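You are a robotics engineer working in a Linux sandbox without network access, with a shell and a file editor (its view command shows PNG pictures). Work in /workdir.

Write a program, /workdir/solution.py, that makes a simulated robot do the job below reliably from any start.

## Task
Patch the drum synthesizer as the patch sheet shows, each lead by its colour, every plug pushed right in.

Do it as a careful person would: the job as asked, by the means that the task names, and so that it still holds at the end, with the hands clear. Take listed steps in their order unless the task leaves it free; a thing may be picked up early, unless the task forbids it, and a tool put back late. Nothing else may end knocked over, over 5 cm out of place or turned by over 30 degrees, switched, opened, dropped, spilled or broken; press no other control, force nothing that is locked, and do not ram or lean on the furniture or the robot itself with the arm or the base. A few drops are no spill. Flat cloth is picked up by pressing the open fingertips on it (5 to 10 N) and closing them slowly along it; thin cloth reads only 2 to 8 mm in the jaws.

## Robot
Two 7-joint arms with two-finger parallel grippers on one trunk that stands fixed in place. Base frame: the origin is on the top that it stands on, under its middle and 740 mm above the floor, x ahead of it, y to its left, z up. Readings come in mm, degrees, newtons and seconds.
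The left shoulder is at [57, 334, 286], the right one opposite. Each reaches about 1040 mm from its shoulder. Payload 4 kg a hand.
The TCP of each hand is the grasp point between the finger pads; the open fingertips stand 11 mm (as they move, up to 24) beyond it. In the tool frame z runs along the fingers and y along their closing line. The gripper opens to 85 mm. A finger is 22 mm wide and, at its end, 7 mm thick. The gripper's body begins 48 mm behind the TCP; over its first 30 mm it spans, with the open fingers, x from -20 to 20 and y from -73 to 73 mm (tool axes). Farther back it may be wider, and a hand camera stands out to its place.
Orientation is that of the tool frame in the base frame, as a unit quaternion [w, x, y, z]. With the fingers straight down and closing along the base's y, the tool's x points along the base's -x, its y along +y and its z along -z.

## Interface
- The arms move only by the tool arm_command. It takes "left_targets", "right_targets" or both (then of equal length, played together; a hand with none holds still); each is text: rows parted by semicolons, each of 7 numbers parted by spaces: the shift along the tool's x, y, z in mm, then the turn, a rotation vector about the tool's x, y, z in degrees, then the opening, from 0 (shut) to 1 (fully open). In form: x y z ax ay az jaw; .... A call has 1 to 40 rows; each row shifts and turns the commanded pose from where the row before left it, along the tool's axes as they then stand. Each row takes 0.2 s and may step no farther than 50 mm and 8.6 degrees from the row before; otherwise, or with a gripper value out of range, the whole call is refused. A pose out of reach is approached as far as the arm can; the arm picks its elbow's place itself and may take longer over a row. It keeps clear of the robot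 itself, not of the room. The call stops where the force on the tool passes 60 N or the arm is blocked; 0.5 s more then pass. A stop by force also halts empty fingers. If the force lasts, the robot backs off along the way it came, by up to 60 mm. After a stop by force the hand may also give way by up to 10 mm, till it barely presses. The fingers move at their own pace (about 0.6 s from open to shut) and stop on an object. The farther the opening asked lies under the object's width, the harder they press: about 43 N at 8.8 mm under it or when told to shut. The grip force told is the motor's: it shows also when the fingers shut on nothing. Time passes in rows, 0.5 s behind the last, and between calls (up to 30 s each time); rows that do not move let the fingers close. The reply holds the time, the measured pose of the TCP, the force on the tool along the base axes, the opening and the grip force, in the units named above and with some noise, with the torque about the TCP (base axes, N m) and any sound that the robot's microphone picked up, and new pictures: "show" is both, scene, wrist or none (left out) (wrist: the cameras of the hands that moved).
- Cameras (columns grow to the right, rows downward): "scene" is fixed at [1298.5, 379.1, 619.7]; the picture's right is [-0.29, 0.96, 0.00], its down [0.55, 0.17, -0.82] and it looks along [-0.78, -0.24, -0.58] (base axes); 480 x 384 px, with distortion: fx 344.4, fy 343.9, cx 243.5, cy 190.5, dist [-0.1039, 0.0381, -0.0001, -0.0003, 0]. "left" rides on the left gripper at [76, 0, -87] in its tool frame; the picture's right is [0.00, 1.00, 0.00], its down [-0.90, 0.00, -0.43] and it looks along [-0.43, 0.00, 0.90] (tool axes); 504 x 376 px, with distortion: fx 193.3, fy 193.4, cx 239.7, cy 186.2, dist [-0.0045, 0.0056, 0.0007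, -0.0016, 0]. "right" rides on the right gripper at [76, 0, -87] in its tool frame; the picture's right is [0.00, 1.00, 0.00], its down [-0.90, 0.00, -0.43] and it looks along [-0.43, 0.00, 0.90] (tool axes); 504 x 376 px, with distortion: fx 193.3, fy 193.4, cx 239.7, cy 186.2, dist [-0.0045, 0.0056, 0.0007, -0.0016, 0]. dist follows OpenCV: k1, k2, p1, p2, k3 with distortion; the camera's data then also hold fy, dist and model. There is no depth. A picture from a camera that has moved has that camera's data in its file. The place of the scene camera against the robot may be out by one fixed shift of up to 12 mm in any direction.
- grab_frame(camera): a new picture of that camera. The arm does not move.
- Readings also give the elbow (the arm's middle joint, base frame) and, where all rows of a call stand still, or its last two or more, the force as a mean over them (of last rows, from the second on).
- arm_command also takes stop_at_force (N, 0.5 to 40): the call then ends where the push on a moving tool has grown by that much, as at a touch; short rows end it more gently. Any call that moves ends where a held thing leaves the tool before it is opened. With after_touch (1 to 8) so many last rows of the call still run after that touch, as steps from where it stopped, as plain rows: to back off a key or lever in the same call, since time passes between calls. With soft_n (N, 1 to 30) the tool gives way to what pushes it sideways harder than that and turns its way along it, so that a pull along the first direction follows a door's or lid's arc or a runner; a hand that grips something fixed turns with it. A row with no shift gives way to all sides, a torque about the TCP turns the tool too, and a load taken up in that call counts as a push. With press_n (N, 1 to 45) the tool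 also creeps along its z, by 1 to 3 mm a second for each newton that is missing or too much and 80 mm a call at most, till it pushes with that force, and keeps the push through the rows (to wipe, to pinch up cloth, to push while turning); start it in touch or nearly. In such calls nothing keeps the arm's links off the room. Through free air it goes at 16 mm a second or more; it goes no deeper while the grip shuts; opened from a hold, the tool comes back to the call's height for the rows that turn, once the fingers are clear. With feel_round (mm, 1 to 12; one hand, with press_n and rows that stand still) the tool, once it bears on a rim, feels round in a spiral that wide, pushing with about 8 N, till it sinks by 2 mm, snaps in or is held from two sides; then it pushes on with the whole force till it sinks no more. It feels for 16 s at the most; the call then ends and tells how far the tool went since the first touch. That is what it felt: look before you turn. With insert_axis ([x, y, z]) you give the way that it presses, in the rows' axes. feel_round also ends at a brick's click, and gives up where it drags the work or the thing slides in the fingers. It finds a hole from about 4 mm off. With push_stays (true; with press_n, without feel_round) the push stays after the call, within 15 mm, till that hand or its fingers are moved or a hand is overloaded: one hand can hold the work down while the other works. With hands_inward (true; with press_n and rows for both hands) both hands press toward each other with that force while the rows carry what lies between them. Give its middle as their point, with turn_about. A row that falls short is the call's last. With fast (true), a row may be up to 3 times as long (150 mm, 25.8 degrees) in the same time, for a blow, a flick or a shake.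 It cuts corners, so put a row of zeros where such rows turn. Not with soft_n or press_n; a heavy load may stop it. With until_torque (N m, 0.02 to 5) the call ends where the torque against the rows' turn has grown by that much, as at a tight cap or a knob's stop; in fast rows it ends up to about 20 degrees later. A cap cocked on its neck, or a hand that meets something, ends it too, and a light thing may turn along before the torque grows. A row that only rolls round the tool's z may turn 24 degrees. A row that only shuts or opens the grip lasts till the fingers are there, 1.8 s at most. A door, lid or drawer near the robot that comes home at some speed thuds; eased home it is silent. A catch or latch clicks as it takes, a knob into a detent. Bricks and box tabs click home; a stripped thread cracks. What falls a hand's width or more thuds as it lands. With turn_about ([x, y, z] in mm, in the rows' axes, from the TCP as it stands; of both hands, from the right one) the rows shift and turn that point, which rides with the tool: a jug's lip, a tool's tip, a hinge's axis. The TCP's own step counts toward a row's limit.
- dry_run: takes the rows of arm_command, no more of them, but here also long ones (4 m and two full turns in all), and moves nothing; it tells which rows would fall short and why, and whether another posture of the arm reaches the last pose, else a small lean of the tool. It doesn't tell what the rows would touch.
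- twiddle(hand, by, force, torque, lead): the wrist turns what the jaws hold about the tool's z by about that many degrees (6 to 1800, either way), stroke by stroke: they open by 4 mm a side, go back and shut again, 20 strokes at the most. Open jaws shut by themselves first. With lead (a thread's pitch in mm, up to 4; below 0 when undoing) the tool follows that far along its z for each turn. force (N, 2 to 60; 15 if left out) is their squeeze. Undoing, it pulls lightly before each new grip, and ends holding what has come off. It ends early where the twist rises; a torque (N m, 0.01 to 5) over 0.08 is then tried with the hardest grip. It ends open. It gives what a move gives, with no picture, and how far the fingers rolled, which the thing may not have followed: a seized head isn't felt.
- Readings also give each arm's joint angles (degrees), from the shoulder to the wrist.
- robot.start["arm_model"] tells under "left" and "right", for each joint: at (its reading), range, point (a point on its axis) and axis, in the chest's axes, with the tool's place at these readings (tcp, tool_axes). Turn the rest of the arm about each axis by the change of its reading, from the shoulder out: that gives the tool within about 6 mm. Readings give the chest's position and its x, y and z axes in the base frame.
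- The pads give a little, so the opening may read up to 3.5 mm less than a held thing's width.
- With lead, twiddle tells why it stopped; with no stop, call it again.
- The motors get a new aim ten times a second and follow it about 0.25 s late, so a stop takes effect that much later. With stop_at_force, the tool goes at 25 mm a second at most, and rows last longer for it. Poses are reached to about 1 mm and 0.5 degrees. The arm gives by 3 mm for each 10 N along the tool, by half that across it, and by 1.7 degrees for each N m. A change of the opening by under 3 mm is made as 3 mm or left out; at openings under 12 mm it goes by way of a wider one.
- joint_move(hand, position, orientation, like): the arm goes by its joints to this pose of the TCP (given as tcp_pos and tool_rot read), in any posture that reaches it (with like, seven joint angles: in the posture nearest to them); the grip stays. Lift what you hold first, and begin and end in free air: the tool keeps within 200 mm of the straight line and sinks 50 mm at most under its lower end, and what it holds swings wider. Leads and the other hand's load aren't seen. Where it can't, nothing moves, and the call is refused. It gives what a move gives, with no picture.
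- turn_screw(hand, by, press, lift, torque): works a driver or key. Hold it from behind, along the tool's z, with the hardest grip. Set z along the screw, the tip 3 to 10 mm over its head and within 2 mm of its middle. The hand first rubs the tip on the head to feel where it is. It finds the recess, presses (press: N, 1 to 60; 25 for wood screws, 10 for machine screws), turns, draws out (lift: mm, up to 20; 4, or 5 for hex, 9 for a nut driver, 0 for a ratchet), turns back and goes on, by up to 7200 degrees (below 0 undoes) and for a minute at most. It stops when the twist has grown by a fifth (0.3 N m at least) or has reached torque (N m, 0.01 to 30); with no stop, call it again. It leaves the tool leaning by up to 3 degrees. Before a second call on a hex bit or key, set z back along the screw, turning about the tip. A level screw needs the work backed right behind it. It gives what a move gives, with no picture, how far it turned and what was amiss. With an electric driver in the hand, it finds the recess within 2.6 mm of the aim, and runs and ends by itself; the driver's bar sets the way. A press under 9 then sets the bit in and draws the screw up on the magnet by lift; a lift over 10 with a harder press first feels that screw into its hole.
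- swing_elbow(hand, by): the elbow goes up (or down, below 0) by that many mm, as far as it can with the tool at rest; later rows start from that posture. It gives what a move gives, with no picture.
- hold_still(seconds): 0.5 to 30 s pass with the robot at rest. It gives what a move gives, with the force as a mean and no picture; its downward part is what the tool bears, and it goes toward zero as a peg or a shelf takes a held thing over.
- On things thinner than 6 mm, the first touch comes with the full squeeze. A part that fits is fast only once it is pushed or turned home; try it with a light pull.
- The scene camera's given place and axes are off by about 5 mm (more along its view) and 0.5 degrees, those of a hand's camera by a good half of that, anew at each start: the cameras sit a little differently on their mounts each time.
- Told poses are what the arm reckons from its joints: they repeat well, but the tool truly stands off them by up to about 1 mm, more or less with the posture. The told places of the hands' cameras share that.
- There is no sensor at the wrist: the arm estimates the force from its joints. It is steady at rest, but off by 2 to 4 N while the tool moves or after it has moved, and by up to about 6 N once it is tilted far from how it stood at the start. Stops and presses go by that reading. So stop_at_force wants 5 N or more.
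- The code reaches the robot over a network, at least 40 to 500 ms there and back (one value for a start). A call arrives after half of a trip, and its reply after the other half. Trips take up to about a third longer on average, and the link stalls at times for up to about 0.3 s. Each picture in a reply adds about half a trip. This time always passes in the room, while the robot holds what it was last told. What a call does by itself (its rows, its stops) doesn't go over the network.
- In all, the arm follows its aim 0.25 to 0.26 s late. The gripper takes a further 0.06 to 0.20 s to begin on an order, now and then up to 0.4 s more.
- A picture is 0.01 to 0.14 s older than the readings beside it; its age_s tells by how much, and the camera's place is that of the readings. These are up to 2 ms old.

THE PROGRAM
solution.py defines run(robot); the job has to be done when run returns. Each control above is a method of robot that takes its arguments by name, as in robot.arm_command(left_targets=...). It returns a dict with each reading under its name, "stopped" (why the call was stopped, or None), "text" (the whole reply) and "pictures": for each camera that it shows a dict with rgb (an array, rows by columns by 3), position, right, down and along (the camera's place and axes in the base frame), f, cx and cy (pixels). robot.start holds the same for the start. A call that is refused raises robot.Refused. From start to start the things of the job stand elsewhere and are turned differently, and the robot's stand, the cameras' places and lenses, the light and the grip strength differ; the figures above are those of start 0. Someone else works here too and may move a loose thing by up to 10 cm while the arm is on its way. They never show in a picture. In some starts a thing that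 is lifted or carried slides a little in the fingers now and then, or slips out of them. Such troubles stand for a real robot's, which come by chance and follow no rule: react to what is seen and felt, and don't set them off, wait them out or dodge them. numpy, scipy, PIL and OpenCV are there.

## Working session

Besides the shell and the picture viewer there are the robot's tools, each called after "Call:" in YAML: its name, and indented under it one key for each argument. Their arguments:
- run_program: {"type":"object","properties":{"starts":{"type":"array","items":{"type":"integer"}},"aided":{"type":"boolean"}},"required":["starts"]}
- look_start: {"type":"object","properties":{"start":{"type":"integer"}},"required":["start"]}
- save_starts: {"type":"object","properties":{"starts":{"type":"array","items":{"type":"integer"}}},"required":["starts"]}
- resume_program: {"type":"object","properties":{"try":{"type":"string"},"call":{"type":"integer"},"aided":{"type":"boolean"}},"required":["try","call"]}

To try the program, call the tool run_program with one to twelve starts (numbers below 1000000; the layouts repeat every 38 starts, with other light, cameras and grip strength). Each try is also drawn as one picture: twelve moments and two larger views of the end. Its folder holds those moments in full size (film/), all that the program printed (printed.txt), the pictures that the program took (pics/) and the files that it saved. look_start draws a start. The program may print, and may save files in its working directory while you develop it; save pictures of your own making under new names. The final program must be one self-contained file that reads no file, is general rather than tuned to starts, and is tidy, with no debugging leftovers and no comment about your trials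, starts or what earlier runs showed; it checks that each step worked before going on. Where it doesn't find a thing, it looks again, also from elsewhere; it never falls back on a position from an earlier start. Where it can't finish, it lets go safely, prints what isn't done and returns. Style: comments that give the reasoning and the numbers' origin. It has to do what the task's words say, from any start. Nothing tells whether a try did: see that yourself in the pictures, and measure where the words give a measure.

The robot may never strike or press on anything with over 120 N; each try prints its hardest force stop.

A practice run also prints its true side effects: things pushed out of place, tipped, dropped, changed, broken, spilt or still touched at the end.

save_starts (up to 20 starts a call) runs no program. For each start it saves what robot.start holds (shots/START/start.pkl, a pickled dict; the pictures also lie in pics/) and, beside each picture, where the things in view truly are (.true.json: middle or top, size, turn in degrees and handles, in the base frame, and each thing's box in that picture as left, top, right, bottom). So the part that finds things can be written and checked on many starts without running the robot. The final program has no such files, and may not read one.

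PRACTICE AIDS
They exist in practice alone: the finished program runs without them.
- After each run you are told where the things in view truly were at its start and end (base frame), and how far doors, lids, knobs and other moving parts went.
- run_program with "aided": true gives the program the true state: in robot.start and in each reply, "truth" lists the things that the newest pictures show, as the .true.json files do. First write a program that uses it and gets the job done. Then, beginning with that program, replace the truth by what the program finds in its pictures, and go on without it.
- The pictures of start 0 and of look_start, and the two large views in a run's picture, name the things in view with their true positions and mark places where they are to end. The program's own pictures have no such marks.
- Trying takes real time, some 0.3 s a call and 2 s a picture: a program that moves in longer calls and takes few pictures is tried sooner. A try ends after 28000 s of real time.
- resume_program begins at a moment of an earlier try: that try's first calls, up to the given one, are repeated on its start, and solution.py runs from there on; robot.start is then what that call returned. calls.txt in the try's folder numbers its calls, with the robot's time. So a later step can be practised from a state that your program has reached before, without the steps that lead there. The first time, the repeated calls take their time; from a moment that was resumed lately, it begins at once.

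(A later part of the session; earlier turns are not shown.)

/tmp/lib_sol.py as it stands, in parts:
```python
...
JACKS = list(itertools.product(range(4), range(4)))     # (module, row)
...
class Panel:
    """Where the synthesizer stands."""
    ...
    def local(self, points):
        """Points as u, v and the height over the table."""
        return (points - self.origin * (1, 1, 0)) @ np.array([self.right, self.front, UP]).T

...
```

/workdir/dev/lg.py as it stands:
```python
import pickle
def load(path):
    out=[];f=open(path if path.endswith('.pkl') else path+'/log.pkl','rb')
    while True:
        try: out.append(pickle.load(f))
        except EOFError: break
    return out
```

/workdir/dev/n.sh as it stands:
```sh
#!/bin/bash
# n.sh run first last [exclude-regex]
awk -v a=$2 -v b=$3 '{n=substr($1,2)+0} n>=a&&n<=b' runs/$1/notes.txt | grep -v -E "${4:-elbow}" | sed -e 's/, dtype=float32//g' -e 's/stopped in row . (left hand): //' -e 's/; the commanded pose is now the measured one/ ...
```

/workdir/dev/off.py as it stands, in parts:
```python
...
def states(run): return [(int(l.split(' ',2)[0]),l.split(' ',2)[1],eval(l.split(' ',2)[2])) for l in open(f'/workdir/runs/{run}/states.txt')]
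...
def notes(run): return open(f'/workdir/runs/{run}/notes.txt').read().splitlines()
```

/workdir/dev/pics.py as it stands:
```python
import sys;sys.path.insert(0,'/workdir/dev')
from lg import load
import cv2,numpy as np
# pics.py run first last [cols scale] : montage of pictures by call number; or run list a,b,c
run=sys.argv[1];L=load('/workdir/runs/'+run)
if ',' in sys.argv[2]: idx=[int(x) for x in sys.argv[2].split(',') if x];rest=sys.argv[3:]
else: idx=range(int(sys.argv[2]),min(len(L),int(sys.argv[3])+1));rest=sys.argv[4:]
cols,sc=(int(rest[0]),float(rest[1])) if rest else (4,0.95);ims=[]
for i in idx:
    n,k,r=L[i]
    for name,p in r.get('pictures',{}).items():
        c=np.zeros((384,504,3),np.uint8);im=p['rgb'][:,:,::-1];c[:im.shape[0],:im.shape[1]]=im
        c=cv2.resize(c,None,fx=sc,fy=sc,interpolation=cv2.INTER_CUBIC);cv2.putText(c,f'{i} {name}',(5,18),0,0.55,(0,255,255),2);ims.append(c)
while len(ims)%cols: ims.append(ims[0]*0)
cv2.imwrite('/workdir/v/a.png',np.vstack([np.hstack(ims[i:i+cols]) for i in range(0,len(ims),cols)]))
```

Call:
run_program:
  starts: [0,4,10,19,25,31,1,7,14,28]
  aided: true

```text
start 0: the program ran to its end; ended at 1135 s after 746 calls; force stops 1, the hardest at 60 N; side effects: none; picture: runs/022_start0/film.png
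truly, at the start (base frame, mm): synth lead middle [455.0, 479.0, 3.0]; synth lead plug middle [593.0, 407.0, 7.0], turned 69.0 degrees; synth lead plug middle [564.0, 459.0, 7.0], turned 69.0 degrees; synth lead middle [424.0, 43.0, 14.0]; synth lead plug middle [524.0, -75.0, 18.0], turned 47.0 degrees; synth lead plug middle [517.0, -15.0, 18.0], turned 47.0 degrees; synth lead middle [321.0, -66.0, 14.0]; synth lead plug middle [422.0, -184.0, 18.0], turned 47.0 degrees; synth lead plug middle [414.0, -125.0, 18.0], turned 47.0 degrees; synth lead middle [372.0, -11.0, 14.0]; synth lead plug middle [473.0, -129.0, 18.0], turned 47.0 degrees; synth lead plug middle [465.0, -70.0, 18.0], turned 47.0 degrees; synth lead middle [690.0, 449.0, 3.0]; synth lead plug middle [817.0, 359.0, 7.0], turned 61.0 degrees; synth lead plug middle [795.0, 415.0, 7.0], turned 61.0 degrees; synth lead middle [269.0, -120.0, 14.0]
truly, at the end (base frame, mm): synth lead middle [480.0, 91.0, 76.0]; synth lead plug middle [536.0, 164.0, 65.0], turned -176.0 degrees; synth lead plug middle [497.0, 123.0, 65.0], turned -130.0 degrees; synth lead middle [656.0, 171.0, 84.0]; synth lead plug middle [574.0, 204.0, 65.0], turned -78.0 degrees; synth lead plug middle [602.0, 100.0, 65.0], turned -74.0 degrees; synth lead middle [565.0, 220.0, 94.0]; synth lead plug middle [613.0, 245.0, 65.0], turned -85.0 degrees; synth lead plug middle [569.0, 132.0, 65.0], turned -54.0 degrees; synth lead middle [598.0, 241.0, 94.0]; synth lead plug middle [646.0, 213.0, 65.0], turned -107.0 degrees; synth lead plug middle [608.0, 173.0, 65.0], turned -37.0 degrees; synth lead middle [575.0, 34.0, 122.0]; synth lead plug middle [674.0, 110.0, 65.0], turned -165.0 degrees; synth lead plug middle [531.0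, 91.0, 65.0], turned 117.0 degrees; synth lead middle [646.0, 209.0, 114.0]
1 troubles; 12 seated 12 home ; real 3096 cpu 48

start 4: the program ran to its end; ended at 1294 s after 666 calls; force stops 3, the hardest at 62 N; side effects: none; picture: runs/022_start4/film.png
truly, at the start (base frame, mm): synth lead middle [591.0, 542.0, 5.0]; synth lead plug middle [622.0, 389.0, 7.0], turned 17.0 degrees; synth lead plug middle [649.0, 449.0, 8.0], turned 18.0 degrees; synth lead middle [412.0, 37.0, 14.0]; synth lead plug middle [508.0, -85.0, 18.0], turned 45.0 degrees; synth lead plug middle [503.0, -25.0, 18.0], turned 44.0 degrees; synth lead middle [305.0, -68.0, 14.0]; synth lead plug middle [401.0, -190.0, 18.0], turned 45.0 degrees; synth lead plug middle [396.0, -130.0, 18.0], turned 44.0 degrees; synth lead middle [359.0, -15.0, 14.0]; synth lead plug middle [454.0, -137.0, 18.0], turned 45.0 degrees; synth lead plug middle [449.0, -78.0, 18.0], turned 44.0 degrees; synth lead middle [637.0, 468.0, 3.0]; synth lead plug middle [773.0, 393.0, 7.0], turned 67.0 degrees; synth lead plug middle [745.0, 445.0, 7.0], turned 67.0 degrees; synth lead middle [251.0, -120.0, 14.0]
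truly, at the end (base frame, mm): synth lead middle [463.0, 172.0, 89.0]; synth lead plug middle [529.0, 153.0, 65.0], turned 167.0 degrees; synth lead plug middle [489.0, 114.0, 65.0], turned 60.0 degrees; synth lead middle [642.0, 155.0, 78.0]; synth lead plug middle [569.0, 192.0, 65.0], turned -82.0 degrees; synth lead plug middle [593.0, 87.0, 65.0], turned -71.0 degrees; synth lead middle [548.0, 209.0, 91.0]; synth lead plug middle [609.0, 232.0, 65.0], turned -91.0 degrees; synth lead plug middle [561.0, 120.0, 65.0], turned -42.0 degrees; synth lead middle [590.0, 228.0, 96.0]; synth lead plug middle [641.0, 199.0, 69.0], turned -110.0 degrees; synth lead plug middle [601.0, 160.0, 65.0], turned -41.0 degrees; synth lead middle [564.0, 116.0, 98.0]; synth lead plug middle [665.0, 94.0, 65.0], turned 176.0 degrees; synth lead plug middle [521.0, 81.0, 65.0], turned 117.0 degrees; synth lead middle [702.0, 71.0, 92.0]
1 troubles; 12 seated 12 home ; real 3719 cpu 55

start 10: the program ran to its end; ended at 2144 s after 1132 calls; force stops 1, the hardest at 61 N; side effects: none; picture: runs/022_start10/film.png
truly, at the start (base frame, mm): synth lead middle [592.0, 485.0, 4.0]; synth lead plug middle [670.0, 352.0, 7.0], turned 33.0 degrees; synth lead plug middle [687.0, 423.0, 7.0], turned 45.0 degrees; synth lead middle [431.0, 62.0, 14.0]; synth lead plug middle [526.0, -60.0, 18.0], turned 44.0 degrees; synth lead plug middle [521.0, -1.0, 18.0], turned 44.0 degrees; synth lead middle [323.0, -42.0, 14.0]; synth lead plug middle [418.0, -165.0, 18.0], turned 44.0 degrees; synth lead plug middle [413.0, -105.0, 18.0], turned 44.0 degrees; synth lead middle [377.0, 10.0, 14.0]; synth lead plug middle [472.0, -112.0, 18.0], turned 44.0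 degrees; synth lead plug middle [467.0, -53.0, 18.0], turned 44.0 degrees; synth lead middle [691.0, 415.0, 4.0]; synth lead plug middle [828.0, 351.0, 7.0], turned 72.0 degrees; synth lead plug middle [803.0, 398.0, 7.0], turned 73.0 degrees; synth lead middle [269.0, -94.0, 14.0]
truly, at the end (base frame, mm): synth lead middle [518.0, 206.0, 96.0]; synth lead plug middle [548.0, 177.0, 65.0], turned -157.0 degrees; synth lead plug middle [508.0, 138.0, 65.0], turned -134.0 degrees; synth lead middle [665.0, 180.0, 80.0]; synth lead plug middle [588.0, 216.0, 65.0], turned -80.0 degrees; synth lead plug middle [612.0, 111.0, 65.0], turned -69.0 degrees; synth lead middle [554.0, 208.0, 102.0]; synth lead plug middle [628.0, 255.0, 65.0], turned -120.0 degrees; synth lead plug middle [580.0, 144.0, 65.0], turned -30.0 degrees; synth lead middle [564.0, 213.0, 106.0]; synth lead plug middle [660.0, 222.0, 69.0], turned -105.0 degrees; synth lead plug middle [620.0, 183.0, 65.0], turned -25.0 degrees; synth lead middle [567.0, 122.0, 112.0]; synth lead plug middle [684.0, 117.0, 65.0], turned 78.0 degrees; synth lead plug middle [540.0, 105.0, 65.0], turned -18.0 degrees; synth lead middle [669.0, 142.0, 73.0]
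16 troubles; 11 seated 11 home ; real 4529 cpu 174

start 19: the program ran to its end; ended at 1477 s after 835 calls; force stops 0; side effects: none; picture: runs/022_start19/film.png
truly, at the start (base frame, mm): synth lead middle [258.0, 543.0, 3.0]; synth lead plug middle [408.0, 504.0, 7.0], turned 81.0 degrees; synth lead plug middle [369.0, 548.0, 7.0], turned 81.0 degrees; synth lead middle [462.0, 132.0, 14.0]; synth lead plug middle [616.0, 117.0, 18.0], turned 91.0 degrees; synth lead plug middle [570.0, 154.0, 18.0], turned 91.0 degrees; synth lead middle [463.0, -18.0, 14.0]; synth lead plug middle [618.0, -33.0, 18.0], turned 91.0 degrees; synth lead plug middle [572.0, 4.0, 18.0], turned 91.0 degrees; synth lead middle [463.0, 57.0, 14.0]; synth lead plug middle [617.0, 42.0, 18.0], turned 91.0 degrees; synth lead plug middle [571.0, 79.0, 18.0], turned 91.0 degrees; synth lead middle [259.0, 629.0, 3.0]; synth lead plug middle [414.0, 624.0, 7.0], turned 95.0 degrees; synth lead plug middle [365.0, 658.0, 7.0], turned 95.0 degrees; synth lead middle [464.0, -93.0, 14.0]
truly, at the end (base frame, mm): synth lead middle [443.0, 339.0, 113.0]; synth lead plug middle [460.0, 240.0, 65.0], turned 172.0 degrees; synth lead plug middle [459.0, 296.0, 65.0], turned -31.0 degrees; synth lead middle [553.0, 383.0, 90.0]; synth lead plug middle [458.0, 352.0, 65.0], turned -52.0 degrees; synth lead plug middle [551.0, 297.0, 65.0], turned -40.0 degrees; synth lead middle [546.0, 366.0, 106.0]; synth lead plug middle [458.0, 408.0, 65.0], turned -153.0 degrees; synth lead plug middle [505.0, 297.0, 65.0], turned -151.0 degrees; synth lead middle [516.0, 436.0, 95.0]; synth lead plug middle [504.0, 352.0, 65.0], turned 155.0 degrees; synth lead plug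 middle [504.0, 408.0, 65.0], turned -141.0 degrees; synth lead middle [502.0, 302.0, 101.0]; synth lead plug middle [596.0, 353.0, 65.0], turned -174.0 degrees; synth lead plug middle [506.0, 240.0, 65.0], turned 161.0 degrees; synth lead middle [513.0, 407.0, 125.0]
5 troubles; 12 seated 12 home ; real 3709 cpu 62

start 25: the program ran to its end; ended at 1303 s after 609 calls; force stops 1, the hardest at 60 N; side effects: none; picture: runs/022_start25/film.png
truly, at the start (base frame, mm): synth lead middle [566.0, 438.0, 5.0]; synth lead plug middle [668.0, 323.0, 7.0], turned -142.0 degrees; synth lead plug middle [660.0, 389.0, 7.0], turned -115.0 degrees; synth lead middle [433.0, 49.0, 14.0]; synth lead plug middle [534.0, -69.0, 18.0], turned 47.0 degrees; synth lead plug middle [526.0, -10.0, 18.0], turned 47.0 degrees; synth lead middle [331.0, -60.0, 14.0]; synth lead plug middle [432.0, -178.0, 18.0], turned 47.0 degrees; synth lead plug middle [424.0, -119.0, 18.0], turned 47.0 degrees; synth lead middle [382.0, -6.0, 14.0]; synth lead plug middle [483.0, -124.0, 18.0], turned 47.0 degrees; synth lead plug middle [475.0, -64.0, 18.0], turned 47.0 degrees; synth lead middle [653.0, 479.0, 3.0]; synth lead plug middle [777.0, 388.0, 7.0], turned 57.0 degrees; synth lead plug middle [758.0, 442.0, 7.0], turned 61.0 degrees; synth lead middle [279.0, -115.0, 14.0]
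truly, at the end (base frame, mm): synth lead middle [505.0, 100.0, 77.0]; synth lead plug middle [545.0, 169.0, 65.0], turned -9.0 degrees; synth lead plug middle [507.0, 129.0, 65.0], turned 167.0 degrees; synth lead middle [671.0, 166.0, 90.0]; synth lead plug middle [583.0, 210.0, 65.0], turned -80.0 degrees; synth lead plug middle [612.0, 106.0, 65.0], turned -71.0 degrees; synth lead middle [569.0, 227.0, 94.0]; synth lead plug middle [622.0, 251.0, 65.0], turned -89.0 degrees; synth lead plug middle [579.0, 138.0, 65.0], turned -43.0 degrees; synth lead middle [606.0, 246.0, 95.0]; synth lead plug middle [655.0, 220.0, 65.0], turned -120.0 degrees; synth lead plug middle [617.0, 179.0, 65.0], turned -33.0 degrees; synth lead middle [590.0, 108.0, 180.0]; synth lead plug middle [684.0, 116.0, 65.0], turned -159.0 degrees; synth lead plug middle [540.0, 97.0, 65.0], turned 118.0 degrees; synth lead middle [660.0, 217.0, 118.0]
1 troubles; 12 seated 12 home ; real 3322 cpu 45

start 31: the program ran to its end; ended at 2070 s after 992 calls; force stops 1, the hardest at 60 N; side effects: none; picture: runs/022_start31/film.png
truly, at the start (base frame, mm): synth lead middle [543.0, 544.0, 3.0]; synth lead plug middle [623.0, 411.0, 7.0], turned 37.0 degrees; synth lead plug middle [625.0, 471.0, 7.0], turned 37.0 degrees; synth lead middle [448.0, 65.0, 14.0]; synth lead plug middle [550.0, -52.0, 18.0], turned 47.0 degrees; synth lead plug middle [542.0, 7.0, 18.0], turned 47.0 degrees; synth lead middle [346.0, -45.0, 14.0]; synth lead plug middle [448.0, -162.0, 18.0], turned 47.0 degrees; synth lead plug middle [440.0, -103.0, 18.0], turned 47.0 degrees; synth lead middle [397.0, 10.0, 14.0]; synth lead plug middle [499.0, -107.0, 18.0], turned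 47.0 degrees; synth lead plug middle [491.0, -48.0, 18.0], turned 47.0 degrees; synth lead middle [699.0, 560.0, 1.0]; synth lead plug middle [726.0, 407.0, 7.0], turned 16.0 degrees; synth lead plug middle [750.0, 462.0, 7.0], turned 16.0 degrees; synth lead middle [295.0, -100.0, 14.0]
truly, at the end (base frame, mm): synth lead middle [523.0, 107.0, 75.0]; synth lead plug middle [561.0, 186.0, 65.0], turned 174.0 degrees; synth lead plug middle [522.0, 145.0, 65.0], turned 20.0 degrees; synth lead middle [680.0, 191.0, 83.0]; synth lead plug middle [599.0, 227.0, 65.0], turned -78.0 degrees; synth lead plug middle [628.0, 123.0, 65.0], turned -71.0 degrees; synth lead middle [575.0, 227.0, 94.0]; synth lead plug middle [637.0, 268.0, 65.0], turned -73.0 degrees; synth lead plug middle [594.0, 155.0, 65.0], turned -52.0 degrees; synth lead middle [620.0, 263.0, 95.0]; synth lead plug middle [671.0, 236.0, 70.0], turned -118.0 degrees; synth lead plug middle [632.0, 196.0, 65.0], turned -27.0 degrees; synth lead middle [582.0, 126.0, 102.0]; synth lead plug middle [700.0, 133.0, 65.0], turned -176.0 degrees; synth lead plug middle [556.0, 114.0, 65.0], turned -163.0 degrees; synth lead middle [654.0, 215.0, 117.0]
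7 troubles; 12 seated 12 home ; real 4146 cpu 76

start 1: the program ran to its end; ended at 1142 s after 599 calls; force stops 2, the hardest at 60 N; side effects: none; picture: runs/022_start1/film.png
truly, at the start (base frame, mm): synth lead middle [565.0, 473.0, 4.0]; synth lead plug middle [664.0, 346.0, 7.0], turned 43.0 degrees; synth lead plug middle [656.0, 421.0, 11.0], turned 43.0 degrees; synth lead middle [437.0, 59.0, 14.0]; synth lead plug middle [537.0, -60.0, 18.0], turned 46.0 degrees; synth lead plug middle [530.0, -1.0, 18.0], turned 46.0 degrees; synth lead middle [333.0, -49.0, 14.0]; synth lead plug middle [433.0, -168.0, 18.0], turned 46.0 degrees; synth lead plug middle [426.0, -109.0, 18.0], turned 46.0 degrees; synth lead middle [385.0, 5.0, 14.0]; synth lead plug middle [485.0, -114.0, 18.0], turned 46.0 degrees; synth lead plug middle [478.0, -55.0, 18.0], turned 46.0 degrees; synth lead middle [681.0, 442.0, 3.0]; synth lead plug middle [813.0, 367.0, 7.0], turned 69.0 degrees; synth lead plug middle [792.0, 417.0, 7.0], turned 67.0 degrees; synth lead middle [281.0, -103.0, 14.0]
truly, at the end (base frame, mm): synth lead middle [508.0, 94.0, 87.0]; synth lead plug middle [550.0, 178.0, 65.0], turned 174.0 degrees; synth lead plug middle [511.0, 138.0, 65.0], turned -70.0 degrees; synth lead middle [669.0, 184.0, 82.0]; synth lead plug middle [589.0, 219.0, 65.0], turned -75.0 degrees; synth lead plug middle [616.0, 115.0, 65.0], turned -72.0 degrees; synth lead middle [571.0, 234.0, 93.0]; synth lead plug middle [628.0, 259.0, 65.0], turned -88.0 degrees; synth lead plug middle [583.0, 147.0, 65.0], turned -42.0 degrees; synth lead middle [609.0, 254.0, 95.0]; synth lead plug middle [661.0, 227.0, 69.0], turned -106.0 degrees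; synth lead plug middle [622.0, 187.0, 65.0], turned -37.0 degrees; synth lead middle [593.0, 117.0, 182.0]; synth lead plug middle [688.0, 123.0, 65.0], turned -167.0 degrees; synth lead plug middle [545.0, 106.0, 65.0], turned 146.0 degrees; synth lead middle [664.0, 224.0, 119.0]
0 troubles; 12 seated 12 home ; real 2917 cpu 44

start 7: the program ran to its end; ended at 1337 s after 661 calls; force stops 2, the hardest at 60 N; side effects: none; picture: runs/022_start7/film.png
truly, at the start (base frame, mm): synth lead middle [566.0, 545.0, 3.0]; synth lead plug middle [630.0, 404.0, 7.0], turned 31.0 degrees; synth lead plug middle [639.0, 463.0, 7.0], turned 31.0 degrees; synth lead middle [410.0, 33.0, 14.0]; synth lead plug middle [506.0, -89.0, 18.0], turned 45.0 degrees; synth lead plug middle [501.0, -30.0, 18.0], turned 44.0 degrees; synth lead middle [303.0, -72.0, 14.0]; synth lead plug middle [399.0, -194.0, 18.0], turned 45.0 degrees; synth lead plug middle [394.0, -135.0, 18.0], turned 44.0 degrees; synth lead middle [357.0, -20.0, 14.0]; synth lead plug middle [453.0, -142.0, 18.0], turned 45.0 degrees; synth lead plug middle [447.0, -82.0, 18.0], turned 44.0 degrees; synth lead middle [668.0, 554.0, 3.0]; synth lead plug middle [726.0, 410.0, 7.0], turned 28.0 degrees; synth lead plug middle [737.0, 468.0, 7.0], turned 28.0 degrees; synth lead middle [250.0, -124.0, 14.0]
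truly, at the end (base frame, mm): synth lead middle [451.0, 146.0, 92.0]; synth lead plug middle [527.0, 149.0, 65.0], turned 178.0 degrees; synth lead plug middle [487.0, 110.0, 65.0], turned 70.0 degrees; synth lead middle [645.0, 155.0, 83.0]; synth lead plug middle [567.0, 188.0, 65.0], turned -82.0 degrees; synth lead plug middle [592.0, 83.0, 65.0], turned -76.0 degrees; synth lead middle [551.0, 204.0, 94.0]; synth lead plug middle [607.0, 227.0, 65.0], turned -88.0 degrees; synth lead plug middle [559.0, 116.0, 65.0], turned -42.0 degrees; synth lead middle [591.0, 224.0, 97.0]; synth lead plug middle [639.0, 194.0, 69.0], turned -117.0 degrees; synth lead plug middle [599.0, 155.0, 65.0], turned -38.0 degrees; synth lead middle [563.0, 28.0, 152.0]; synth lead plug middle [664.0, 89.0, 65.0], turned 173.0 degrees; synth lead plug middle [519.0, 77.0, 65.0], turned 150.0 degrees; synth lead middle [638.0, 189.0, 114.0]
7 troubles; 12 seated 12 home ; real 3233 cpu 55

start 14: the program ran to its end; ended at 1499 s after 809 calls; force stops 0; side effects: none; picture: runs/022_start14/film.png
truly, at the start (base frame, mm): synth lead middle [468.0, 478.0, 3.0]; synth lead plug middle [610.0, 417.0, 7.0], turned 73.0 degrees; synth lead plug middle [578.0, 467.0, 7.0], turned 73.0 degrees; synth lead middle [441.0, 61.0, 14.0]; synth lead plug middle [537.0, -61.0, 18.0], turned 45.0 degrees; synth lead plug middle [532.0, -2.0, 18.0], turned 45.0 degrees; synth lead middle [334.0, -44.0, 14.0]; synth lead plug middle [430.0, -166.0, 18.0], turned 45.0 degrees; synth lead plug middle [425.0, -107.0, 18.0], turned 45.0 degrees; synth lead middle [387.0, 8.0, 14.0]; synth lead plug middle [483.0, -114.0, 18.0], turned 45.0 degrees; synth lead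 plug middle [478.0, -54.0, 18.0], turned 45.0 degrees; synth lead middle [557.0, 519.0, 3.0]; synth lead plug middle [697.0, 452.0, 7.0], turned 71.0 degrees; synth lead plug middle [666.0, 503.0, 7.0], turned 71.0 degrees; synth lead middle [280.0, -97.0, 14.0]
truly, at the end (base frame, mm): synth lead middle [497.0, 113.0, 70.0]; synth lead plug middle [557.0, 177.0, 65.0], turned -144.0 degrees; synth lead plug middle [518.0, 137.0, 65.0], turned -123.0 degrees; synth lead middle [680.0, 180.0, 89.0]; synth lead plug middle [597.0, 216.0, 65.0], turned -77.0 degrees; synth lead plug middle [622.0, 111.0, 65.0], turned -72.0 degrees; synth lead middle [582.0, 230.0, 103.0]; synth lead plug middle [637.0, 255.0, 65.0], turned -82.0 degrees; synth lead plug middle [590.0, 144.0, 65.0], turned -45.0 degrees; synth lead middle [614.0, 248.0, 106.0]; synth lead plug middle [670.0, 222.0, 66.0], turned -106.0 degrees; synth lead plug middle [630.0, 183.0, 65.0], turned -29.0 degrees; synth lead middle [590.0, 145.0, 105.0]; synth lead plug middle [694.0, 118.0, 65.0], turned -162.0 degrees; synth lead plug middle [550.0, 105.0, 65.0], turned 114.0 degrees; synth lead middle [650.0, 202.0, 126.0]
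5 troubles; 12 seated 12 home ; real 3527 cpu 62

start 28: the program ran to its end; ended at 1482 s after 1025 calls; force stops 1, the hardest at 60 N; side effects: none; picture: runs/022_start28/film.png
truly, at the start (base frame, mm): synth lead middle [498.0, 495.0, 4.0]; synth lead plug middle [631.0, 412.0, 7.0], turned 64.0 degrees; synth lead plug middle [601.0, 465.0, 7.0], turned 62.0 degrees; synth lead middle [444.0, 58.0, 14.0]; synth lead plug middle [538.0, -65.0, 18.0], turned 44.0 degrees; synth lead plug middle [533.0, -5.0, 18.0], turned 44.0 degrees; synth lead middle [335.0, -45.0, 14.0]; synth lead plug middle [430.0, -169.0, 18.0], turned 44.0 degrees; synth lead plug middle [425.0, -109.0, 18.0], turned 44.0 degrees; synth lead middle [390.0, 6.0, 14.0]; synth lead plug middle [484.0, -117.0, 18.0], turned 44.0 degrees; synth lead plug middle [479.0, -57.0, 18.0], turned 44.0 degrees; synth lead middle [604.0, 460.0, 3.0]; synth lead plug middle [743.0, 391.0, 7.0], turned 69.0 degrees; synth lead plug middle [712.0, 443.0, 7.0], turned 69.0 degrees; synth lead middle [281.0, -97.0, 14.0]
truly, at the end (base frame, mm): synth lead middle [525.0, 89.0, 83.0]; synth lead plug middle [562.0, 172.0, 65.0], turned -119.0 degrees; synth lead plug middle [521.0, 134.0, 65.0], turned -111.0 degrees; synth lead middle [672.0, 178.0, 82.0]; synth lead plug middle [602.0, 211.0, 65.0], turned -76.0 degrees; synth lead plug middle [626.0, 106.0, 65.0], turned -73.0 degrees; synth lead middle [592.0, 189.0, 96.0]; synth lead plug middle [594.0, 139.0, 69.0], turned -50.0 degrees; synth lead plug middle [643.0, 250.0, 65.0], turned -177.0 degrees; synth lead middle [617.0, 237.0, 99.0]; synth lead plug middle [675.0, 216.0, 69.0], turned -122.0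 degrees; synth lead plug middle [634.0, 178.0, 65.0], turned -39.0 degrees; synth lead middle [592.0, 191.0, 103.0]; synth lead plug middle [698.0, 111.0, 65.0], turned -165.0 degrees; synth lead plug middle [605.0, 359.0, 19.0], turned 156.0 degrees; synth lead middle [672.0, 209.0, 125.0]
10 troubles; 11 seated 11 home ; real 3316 cpu 74
```

```bash
cd /workdir; for r in 0 4 10 19 25 31 1 7 14 28; do echo == $r; grep -E " entry| press| boost| eased| comb|nothing" runs/022_start$r/notes.txt | awk '/entry/{if(l)print l; l=$1" "$4 $5" d"; for(i=6;i<=NF;i++) if($i ~ /\]$/){l=l $i; break}} /press/{l=l" | P "$4" "$5" "$6} /boost/{l=l" B "$4} /eased/{l=l" E "$4" F"$NF} /comb/{l=l" COMB"} /nothing/{l=l" NONE"} END{print l}' | grep -E "\(3,1\)|\(1,1\)|COMB|NONE|E 0|E 1|E 2" ; done
```

```text
== 0
#172 (3,1) d-17.7] | P 11.50 7.60 10.10 B 9.80 B 3.90 E 3.90 F4.6] COMB | P 3.70 7.60 -0.40 E -0.40 F25.8]
#228 (1,1) d-19.7] | P 9.30 7.90 -0.80 E -0.70 F24.1]
== 4
#173 (3,1) d-18.7] | P 9.90 7.50 9.30 B 1.00 E 1.00 F3.1]
#213 (1,1) d-21.7] | P 6.70 8.10 -1.40 E -1.40 F23.5]
#437 (3,3) d-19.4] | P 8.30 7.50 -0.10 E 1.40 F27.7]
== 10
#174 (3,1) d-18.5] | P 9.90 7.80 10.20 B 0.20 E 0.20 F21.2]
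#214 (1,1) d-18.8] | P 9.40 7.80 -0.60 E -0.60 F22.5]
== 19
#254 (3,1) d-20.4] | P 10.40 7.40 -0.50 E -0.50 F19.7]
#306 (1,1) d-18.7] | P 10.40 8.20 -0.60 E -0.60 F]
== 25
#177 (3,1) d-19.8] | P 8.80 7.60 -0.80 E -0.80 F]
#216 (1,1) d-18.1] | P 10.30 7.60 -0.70 E -0.60 F21.2]
== 31
#175 (3,1) d-17.7] | P 10.30 7.80 10.30 B -0.30 E -0.30 F17.9]
#215 (1,1) d-18.8] | P 9.70 8.10 -0.80 E -0.70 F22.7]
#343 (3,3) d-17.1] | P 10.40 7.80 10.60 B 2.00 E 2.00 F22.2] COMB | P 3.50 7.80 2.30 E 2.80 F27.6] COMB | P 2.50 7.80 1.20 E 2.20 F] COMB | P 3.20 7.80 -0.50 E -0.50 F26.5]
== 1
#174 (3,1) d-23.7] | P 5.30 7.60 0.20 E 0.40 F23.8]
#213 (1,1) d-21.9] | P 9.30 8.00 0.00 E 0.00 F22.6]
#304 (2,2) d-18.5] | P 10.50 8.00 0.00 E 0.00 F3.7]
#345 (3,3) d-19.3] | P 8.90 8.00 0.10 E 0.10 F25.8]
== 7
#175 (3,1) d-19.7] | P 10.10 8.00 9.70 B 1.70 E 1.70 F4.9]
#215 (1,1) d-19.1] | P 10.00 8.00 -0.50 E -0.50 F23.4]
#300 (2,2) d-19.3] | P 13.80 7.20 12.50 B 1.90 E 2.00 F18.6] COMB | P -0.70 7.60 -0.50 E -0.60 F25.1]
#359 (3,3) d-17.8] | P 11.20 8.00 11.20 B 9.50 B 0.70 E 0.70 F24.2]
== 14
#172 (3,1) d-17.7] | P 10.80 7.80 9.60 B -0.90 E -0.90 F19.2]
#213 (1,1) d] | P 9.30 7.80 -0.40 E -0.50 F23.9]
#677 (0,1) d-15.4] NONE NONE
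== 28
#172 (3,1) d-19.7] | P 8.30 7.70 0.40 E 1.60 F26.5]
#211 (1,1) d-18.2] | P 10.30 7.90 0.70 E 0.70 F4.6]
#336 (3,3) d-25.6] | P 5.90 7.70 0.90 E 1.40 F27.5]
```

```bash
cd /workdir; for r in 0 4 10 19 25 31 1 7 14 28; do echo == $r; grep -E "TROUBLE|recover|hooked|follow failed" runs/022_start$r/notes.txt | cut -c1-110; done
```

```text
== 0
#594 939s   follow failed
#637 978s TROUBLE white left hand out of reach, approached as far as the arm can: row 2 (row 2: joint 4, 6 at 
#704 1046s   follow failed
#718 1071s   follow failed
== 4
#328 622s TROUBLE purple the plug has turned too far in the fingers
#333 644s   recover something holds the hand back
#620 1203s   follow failed
== 10
#336 631s TROUBLE purple the pin does not find the jack
#341 651s   recover something holds the hand back
#420 804s TROUBLE purple something holds the hand back
#423 808s   recover something holds the hand back
#463 897s TROUBLE purple no loose purple plug is in sight
#496 967s TROUBLE purple no loose purple plug is in sight
#534 1050s TROUBLE purple no loose purple plug is in sight
#595 1163s TROUBLE red the plug is not in the fingers
#614 1194s TROUBLE red the hand did not get down
#700 1371s TROUBLE white the hand did not get down
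#723 1407s TROUBLE white the plug is not in the fingers
#743 1440s TROUBLE white the plug is not in the fingers
#765 1474s TROUBLE white the plug is not in the fingers
#835 1627s TROUBLE purple no loose purple plug is in sight
#873 1702s TROUBLE purple no loose purple plug is in sight
#959 1761s TROUBLE purple no plug can be taken
#994 1849s TROUBLE purple no loose purple plug is in sight
#1029 1929s TROUBLE purple no loose purple plug is in sight
== 19
#170 338s TROUBLE green the pin does not find the jack
#176 355s   recover something holds the hand back
#335 650s TROUBLE yellow the hand did not get down
#519 985s TROUBLE red there is no way to the jack
#582 1012s TROUBLE red no loose red plug is in sight
#612 1050s TROUBLE red the plug is not in the fingers
#731 1274s   follow failed
#734 1278s   follow failed
#742 1286s   follow failed
== 25
#418 898s TROUBLE red something holds the hand back
== 31
#480 1068s TROUBLE red there is no room for the hand
#501 1107s TROUBLE red left hand out of reach, approached as far as the arm can: row 6 (row 6: joint 1 at its 
#686 1440s TROUBLE white the hand did not get down
#768 1566s TROUBLE white something holds the hand back
#773 1576s   recover something holds the hand back
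#796 1630s TROUBLE white the hand did not get down
#819 1677s TROUBLE white the hand did not get down
#872 1791s TROUBLE white something holds the hand back
#878 1803s   recover something holds the hand back
#913 1884s   follow failed
#959 1998s   follow failed
== 1
#248 499s   follow failed
#251 503s   follow failed
#496 972s   follow failed
#572 1089s   follow failed
== 7
#420 799s TROUBLE red no plug can be taken
#430 820s TROUBLE red no plug can be taken
#440 841s TROUBLE red no plug can be taken
#450 861s TROUBLE red no plug can be taken
#460 882s TROUBLE red no plug can be taken
#566 1116s TROUBLE red no plug can be taken
#576 1136s TROUBLE red no plug can be taken
== 14
#593 1021s TROUBLE white no plug can be taken
#672 1162s   follow failed
#690 1220s TROUBLE white the plug is not in its jack
#711 1266s TROUBLE white the plug is no longer where it was
#733 1327s TROUBLE white the plug is not in the fingers
#752 1383s TROUBLE white the plug is not in the fingers
#781 1451s   follow failed
== 28
#583 1014s TROUBLE white no plug can be taken
#593 1036s TROUBLE white no plug can be taken
#615 1077s TROUBLE white the plug is not in the fingers
#687 1131s TROUBLE white the plug is no longer where it was
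#712 1160s TROUBLE white no plug can be taken
#724 1164s   hooked [578.2 241.7 196.7] [ 0.7  1.  -0.4]
#738 1173s   hooked [585.  217.7 159.3] [ 0.6 -0.3 -0.5]
#753 1183s   hooked [591.1 201.  155.1] [ 0.7 -0.7 -2.2]
#766 1217s TROUBLE white no plug can be taken
#778 1221s   hooked [575.5 239.1 202. ] [ 1.4 -0.3 -0.7]
#791 1230s   hooked [582.8 215.5 162.8] [ 0.2  0.6 -0.1]
#805 1239s   hooked [589.5 199.5 159.7] [-1.  -0.9 -1.6]
#817 1271s TROUBLE white no plug can be taken
#829 1275s   hooked [575.9 241.  200.9] [ 1.   0.9 -0.3]
#843 1285s   hooked [582.7 216.9 169.2] [ 0.4  0.5 -0.2]
#857 1294s   hooked [589.6 199.2 152.1] [ 1.4  0.  -0.8]
#869 1325s TROUBLE white no plug can be taken
#881 1329s   hooked [574.6 238.7 201.1] [-0.4  1.  -0.3]
#894 1338s   hooked [582.7 215.7 163. ] [-0.6  0.5 -0.6]
#908 1347s   hooked [587.4 198.6 161.7] [-0.6  0.6 -0.8]
#920 1379s TROUBLE white no plug can be taken
#932 1383s   hooked [576.4 239.9 201.4] [ 0.3  1.2 -0.7]
#945 1392s   hooked [583.3 215.6 163. ] [ 0.6  0.  -0.8]
#959 1402s   hooked [589.  199.4 161.5] [ 0.4 -0.7 -1.3]
#971 1434s TROUBLE white no plug can be taken
#983 1438s   hooked [575.9 239.  202.6] [ 1.4  0.2 -2.1]
#996 1446s   hooked [583.1 215.1 163.8] [ 0.2 -1.2  0.6]
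#1010 1455s   hooked [589.  198.4 151.9] [-1.4 -0.2 -0.8]
```

```bash
cd /workdir; cat > dev/seat.py <<'E'
exec(open('/workdir/dev/off.py').read())
import re
for run in sys.argv[1:]:
    L=load('/workdir/runs/'+run);P=Panel(*states(run)[0][2]['panel']);H={}
    for i,(n,k,r) in enumerate(L):
        if n=='grab_frame':
            for t in r.get('truth') or []:
                if 'plug' in t['name']:
                    u,v,z=P.local(np.array(t['centre']));j=(round(u/56),round(v/46))
                    if j in JACKS and np.hypot(u-j[0]*56,v-j[1]*46)<8 and 62<z<82 and t.get('tilt',0)<12:
                        h=H.setdefault(j,[])
                        if not h or abs(h[-1][1]-z)>0.3: h.append((i,float(z)))
    E={};cur=None
    for l in notes(run):
        w=l.split()
        if len(w)>3 and w[2]=='entry': cur=eval(w[3]+w[4])
        if len(w)>3 and w[2]=='eased': E.setdefault(cur,[]).append((int(w[0][1:]),float(w[3])))
    print(run,'median %.1f'%np.median([e[-1][1] for e in E.values()]),' '.join('%.1f'%e[-1][1] for j,e in E.items() if all(abs(z-65)<.6 for _,z in H.get(j,[(0,0)]))))
    for j,e in E.items():
        if not all(abs(z-65)<.6 for _,z in H.get(j,[(0,0)])) or len(e)>1: print('   ',j,e,H.get(j))
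E
python dev/seat.py $(cd runs; ls -d 022*)
```

```text
022_start0 median -0.5 -0.1 -0.3 -0.6 -0.4 -0.7 -0.4 -0.4 -0.6 -0.5 -0.5
    (3, 1) [(182, 3.9), (196, -0.4)] [(203, 65.0)]
    (2, 2) [(322, -0.9)] None
    (3, 3) [(366, -0.7)] None
022_start1 median -0.1 -0.5 -0.1 -0.1 0.0 -0.1 -0.1 -0.3 -0.2 -0.2
    (3, 1) [(182, 0.4)] [(189, 67.0), (228, 68.0), (248, 69.0)]
    (2, 2) [(312, 0.0)] None
    (3, 3) [(353, 0.1)] None
022_start10 median -0.6 -0.8 -0.7 -0.7 -0.6 -0.6 -0.8 -0.6 -0.4 -0.4
    (3, 1) [(183, 0.2)] [(190, 69.0)]
    (2, 2) [(389, -0.7)] None
022_start14 median -0.7 -0.6 -0.8 -0.8 -0.5 -0.8 -0.7 -1.2 -0.7 -0.6
    (3, 1) [(181, -0.9)] [(188, 66.0)]
    (2, 2) [(307, -0.6)] None
    (3, 3) [(351, -0.7)] None
022_start19 median -0.5 -0.6 -0.5 -0.5 -0.5 -0.6 -0.5 -0.2 -0.5 -0.4 -0.5
    (2, 2) [(442, -0.1)] None
    (3, 3) [(486, -0.4)] None
022_start25 median -0.6 -0.6 -1.1 -0.5 -0.8 -0.6 -0.6 -0.8 -0.6 -0.7 -0.7
    (2, 2) [(309, -0.5)] None
    (3, 3) [(352, -0.9)] None
022_start28 median -0.8 -0.8 -0.8 -0.9 -1.0 -1.0 -0.6 -1.0
    (3, 1) [(180, 1.6)] [(187, 69.0)]
    (1, 1) [(219, 0.7)] [(226, 66.0), (248, 67.0), (270, 68.0), (288, 69.0)]
    (2, 2) [(303, -0.9)] None
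    (3, 3) [(346, 1.4)] None
022_start31 median -0.4 -0.6 -0.2 -0.5 -0.7 -0.6 -0.3 -0.1 -0.3 -0.3
    (3, 1) [(184, -0.3)] [(191, 70.0)]
    (2, 2) [(309, -0.5)] None
    (3, 3) [(352, 2.0), (366, 2.8), (380, 2.2), (394, -0.5)] None
022_start4 median -1.4 -1.4 -2.0 -1.3 -1.4 -1.5 -1.8 -1.4 -1.9 -1.7
    (3, 1) [(182, 1.0)] [(189, 68.0), (288, 69.0)]
    (2, 2) [(382, -1.9)] None
    (3, 3) [(445, 1.4)] None
022_start7 median -0.4 -0.4 -0.5 -0.1 -0.5 -0.4 -0.3 -0.5 -0.4 -0.6
    (3, 1) [(184, 1.7)] [(191, 69.0)]
    (2, 2) [(309, 2.0), (324, -0.6)] None
    (3, 3) [(369, 0.7)] None
```

```bash
cd /workdir; dev/n.sh 022_start10 275 425 "elbow|stock" 190; echo; dev/n.sh 022_start4 305 345 "elbow|stock" 190;  echo; dev/n.sh 022_start19 140 180 "elbow|stock" 190
```

```text
#276 484s seen purple [(([-350., 146., 18.]), 0, -2, ([2.2, 1.7])), (([-312., 101., 19.]), 0, -2, ([1.8, 1.6]))]
#278 484s plan direct 0 Grasp(lean=53, skew=0, flipped=False, handle='barrel', bite=(6.632742159042258))
#282 491s take purple [-313.1 101.2 18.5] [ 71.2 -70.2 3.8] [-0.1 -1. 0. ] [1.8]
#285 496s grip 13.70 33.6 6.56 [0.7 0.2 0.1] [-0.1 -0.1 -0.1]
#288 497s carry (2, 2) -125.00 190.00 0 []
#291 510s follow 4 False [1.1 0.8] -0.05 0.07
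#291 510s held purple [-2.1 0.2 -0.4] [ 2.7 -0.1 -4.6] -8.29
#294 513s follow 4 False [1.3 1.1] -0.10 0.06
#294 513s held purple [-2.3 -0. 0.2] [ 1.2 0. -2.8] -5.97
#298 534s entry (2, 2) -42.97 [-1.7 -2.3 -7.4] [-2.4 -0.5 -3.1] [-0.4 -1.6 5.7] 14.10 
#299 540s entry (2, 2) -42.97 [ -5.6 -3.6 -28.7] [-6.9 -1.6 -4.8] [-2.3 1.5 2.7] 13.70 it sank and bears again, or is held from
#302 545s carry (2, 2) -155.00 190.00 0 []
#304 548s follow 3 True [1.4 1.3] -0.26 0.08
#304 548s held purple [ 2.7 -1.6 3.6] [-11. -2.3 10.5] 20.00
#307 551s follow 6 True [-0.1 0.8] 0.11 0.21
#307 551s held purple [-2.7 -0.4 -3.1] [-7. -1.4 -0.3] 6.72
#311 566s entry (2, 2) -30.28 [ 7.5 2.1 -24.2] [-0.6 -3. -3.4] [-1.1 1.2 1.8] 13.70 it sank and bears again, or is held from
#314 571s carry (2, 2) -125.00 190.00 0 []
#316 574s follow 3 False [1.1 0.8] -0.07 0.01
#316 574s held purple [-5.9 0.1 -8.5] [ 0.5 0. -14.4] -11.27
#319 577s follow 3 False [1.1 1.4] -0.04 0.04
#319 577s held purple [ 4.2 -0. 5.4] [-9.7 0.6 12.4] 20.42
#323 590s entry (2, 2) -16.58 [ 3.3 0.2 -44.7] [-0. -8.4 -1. ] [-2.3 1.7 -0.5] 13.70 it sank and bears again, or is held from
#326 596s carry (2, 2) -95.00 190.00 0 []
#328 598s follow 5 False [0.8 0.6] 0.02 0.13
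#328 598s held purple [ 7.8 0.1 10.9] [ 5.4 1. 12.5] 3.83
#331 601s follow 3 False [0.7 1.4] -0.11 0.24
#331 601s held purple [ 7.7 -0.1 11.3] [ 5.2 1.1 13. ] 4.02
#335 625s entry (2, 2) -32.98 [ -0.9 1.8 -50.7] [-0.1 0.2 -1. ] [ 1.2 -1.5 7.7] 13.70 
#336 631s TROUBLE purple the pin does not find the jack
#337 631s lay [310. 90. 7.] 0.00 25
#340 650s stop the force on the tool changed by as muc [782.5 302.1 64.2] -46.00 53.23 [-1.2 1.2 0.1] to [781.3 302.6 49.2]
#341 651s stop F [781.8 302.4 64.1] -46.09 53.32 [-0.5 0.9 -0.8] to [781.3 302.6 49.2]
#341 651s recover something holds the hand back
#345 663s === step purple
#359 682s seen purple [(([-12., 70., 70.]), -94, 3, ([1.4, 1.6]))]
#362 682s plan direct 0 Grasp(lean=53, skew=0, flipped=False, handle='barrel', bite=(8.571754749882835))
#365 691s take purple [-12.2 70. 70. ] [-75.1 -65.8 -5. ] [-0.4 -0.1 -0. ] [1.8]
#368 696s grip 14.10 33.7 6.39 [ 0.5 -0.7 2.6] [ 1.8 -0.9 3. ]
#371 700s carry (2, 2) -125.00 190.00 0 []
#373 707s follow 3 False [1.3 0.8] -0.13 0.02
#373 707s held purple [-1. 0.4 -0.6] [ 1. 0. -2.3] -3.41
#376 710s follow 4 False [1.2 0.7] -0.11 0.10
#376 710s held purple [-1.1 0.3 -0.3] [ 1.2 0.1 -2.3] -3.97
#380 718s entry (2, 2) -40.97 [ -0.4 -0.4 -17.7] [-0.1 -1.4 0.1] [-1.8 1.3 1.2] 14.10 it sank and bears again, or is held from
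#385 726s stop F [653.1 151. 123.3] -141.83 0.22 [-0.8 1.5 2.2] to [652.7 151.5 106.5]
#387 729s press 9.80 8.10 9.90 8.10 [ 0.2 -1.3] [-17.3 6.5 45. ] 
#388 730s boost -0.70 8.10 [-2. 0.5 3.2] heard: snap the force on the tool passed its limit at 61 N (the readings are from after the stop)
#389 732s eased -0.70 8.10 [-1.6 0.4 2.4]
#393 742s === step purple
#405 765s seen purple [(([265., 87., 7.]), 132, 1, ([2.4, 2.1]))]
#408 765s plan barrel 0 Grasp(lean=20, skew=0, flipped=True, handle='barrel', bite=(6.377520392271059))
#411 777s take purple [264.6 86.3 7.3] [ 3.7 99.9 -2.3] [-0.6 0.1 -0. ] [2.]
#414 783s grip 14.10 33.7 6.27 [-0.2 0.4 0.5] [-0.3 0.4 0.6]
#418 786s lay [-175. -60. 18.] -117.91 10
#419 802s stop the force on the tool changed by as muc [513.2 149.8 158.6] -28.83 21.13 [2.2 2. 0.7] to [331.9 59.1 158.2]
#420 804s stop F [502.9 144.1 157.5] -25.82 20.54 [2.9 1.2 0.6] to [331.9 59.1 158.2]
#420 804s TROUBLE purple something holds the hand back
#421 804s lay [-175. -60. 18.] -117.91 10
#422 806s stop F [486. 135.3 158.1] -19.56 20.36 [ 3.3 1.5 -0.8] to [331.9 59.1 157.5]
#423 808s stop F [482.2 133.8 157.6] -18.46 20.29 [ 4.6 1.4 -1. ] to [331.9 59.1 157.5]
#423 808s recover something holds the hand back

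#307 582s follow 3 False [ 0.5 -0. ] -0.13 0.05
#307 582s held purple [3.6 0.2 6. ] [ 1.8 -0.7 7.5] 3.08
#311 592s entry (2, 2) -38.92 [ 0.7 -0.6 -40.6] [ 0.6 -2.6 -0.4] [ 2.1 -1. 1.4] 13.50 it sank and bears again, or is held from
#314 598s carry (2, 2) -140.00 190.00 0 []
#316 601s follow 4 True [0.4 0.2] -0.05 0.05
#316 601s held purple [6.7 0.3 7.6] [10.3 -0.7 3.9] -6.71
#319 604s follow 3 True [1.7 0.5] 0.01 0.12
#319 604s held purple [ 4.8 -0.2 7.9] [ 3.8 -1.1 8.8] 1.83
#323 613s entry (2, 2) -40.17 [ 2.3 -0.6 -43.5] [ 0.3 0.8 -2.6] [ 2.1 -0.9 1.6] 13.50 it sank and bears again, or is held from
#326 619s carry (2, 2) -110.00 190.00 0 []
#328 622s follow 2 False [ 0.4 -0. ] -0.08 0.03
#328 622s held purple [ 5.2 0.5 12.2] [17.3 0.6 -6.2] -28.94
#328 622s TROUBLE purple the plug has turned too far in the fingers
#329 622s lay [310. 90. 7.] 0.00 25
#332 643s stop the force on the tool changed by as muc [760.5 278.8 66.5] -46.01 47.96 [-0.7 -2.1 -2.2] to [759.7 279. 50.3]
#333 644s stop F [760. 278.4 66.3] -45.61 48.36 [ 0.3 -2.5 -3.6] to [759.7 279. 50.3]
#333 644s recover something holds the hand back
#337 656s === step purple

#141 267s follow 8 True [0.7 0.1] 0.07 0.40
#141 267s held green [ 0.8 -1.5 0.3] [ 1.3 -3.1 -0.1] -0.78
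#145 276s entry (2, 1) -37.78 [ 1.2 0.5 -35.9] [ 0.5 -2.8 -0.7] [-0.8 -0.4 2.9] 13.70 it sank and bears again, or is held from
#148 282s carry (2, 1) -110.00 190.00 0 []
#150 285s follow 8 True [1. 0.7] 0.05 0.19
#150 285s held green [0.8 0.2 1.6] [-7.7 0.9 6.6] 12.86
#153 287s follow 10 True [0.4 0.4] -0.03 0.15
#153 287s held green [-0.2 -0.1 -0.5] [-6.4 -0.8 3.4] 9.53
#157 297s entry (2, 1) -27.47 [ 0. -1.9 -36.7] [ 0. -3.1 -0. ] [-0.9 -0.4 0.7] 13.70 it sank and bears again, or is held from
#160 303s carry (2, 1) -80.00 190.00 0 []
#162 306s follow 8 True [ 0.6 -0. ] -0.02 0.13
#162 306s held green [-2. -0.2 -1.6] [-4.2 0.8 0. ] 3.57
#165 309s follow 8 True [ 0.6 -0.3] -0.03 0.28
#165 309s held green [-1.8 0.1 -1.1] [-3.9 -2.6 0.2] 3.21
#169 332s entry (2, 1) -33.79 [ -0.1 2.2 -34.4] [ 0.4 -0.5 0.1] [-1.3 0.7 9.1] 13.70 
#170 338s TROUBLE green the pin does not find the jack
#171 338s lay [310. 60. 7.] 0.00 25
#175 354s stop the force on the tool changed by as muc [497.4 550.2 63.7] 0.51 53.23 [-1.8 -1.3 -0.2] to [497.5 551.3 49.2]
#176 355s stop F [497.2 551.2 63.4] 0.51 53.23 [-1.4 -0.7 -1.2] to [497.5 551.3 49.2]
#176 355s recover something holds the hand back
#180 364s === step green
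```

```bash
cd /workdir; python dev/pics.py 022_start1 590 600 3 1.3
```

```text
(no output)
```

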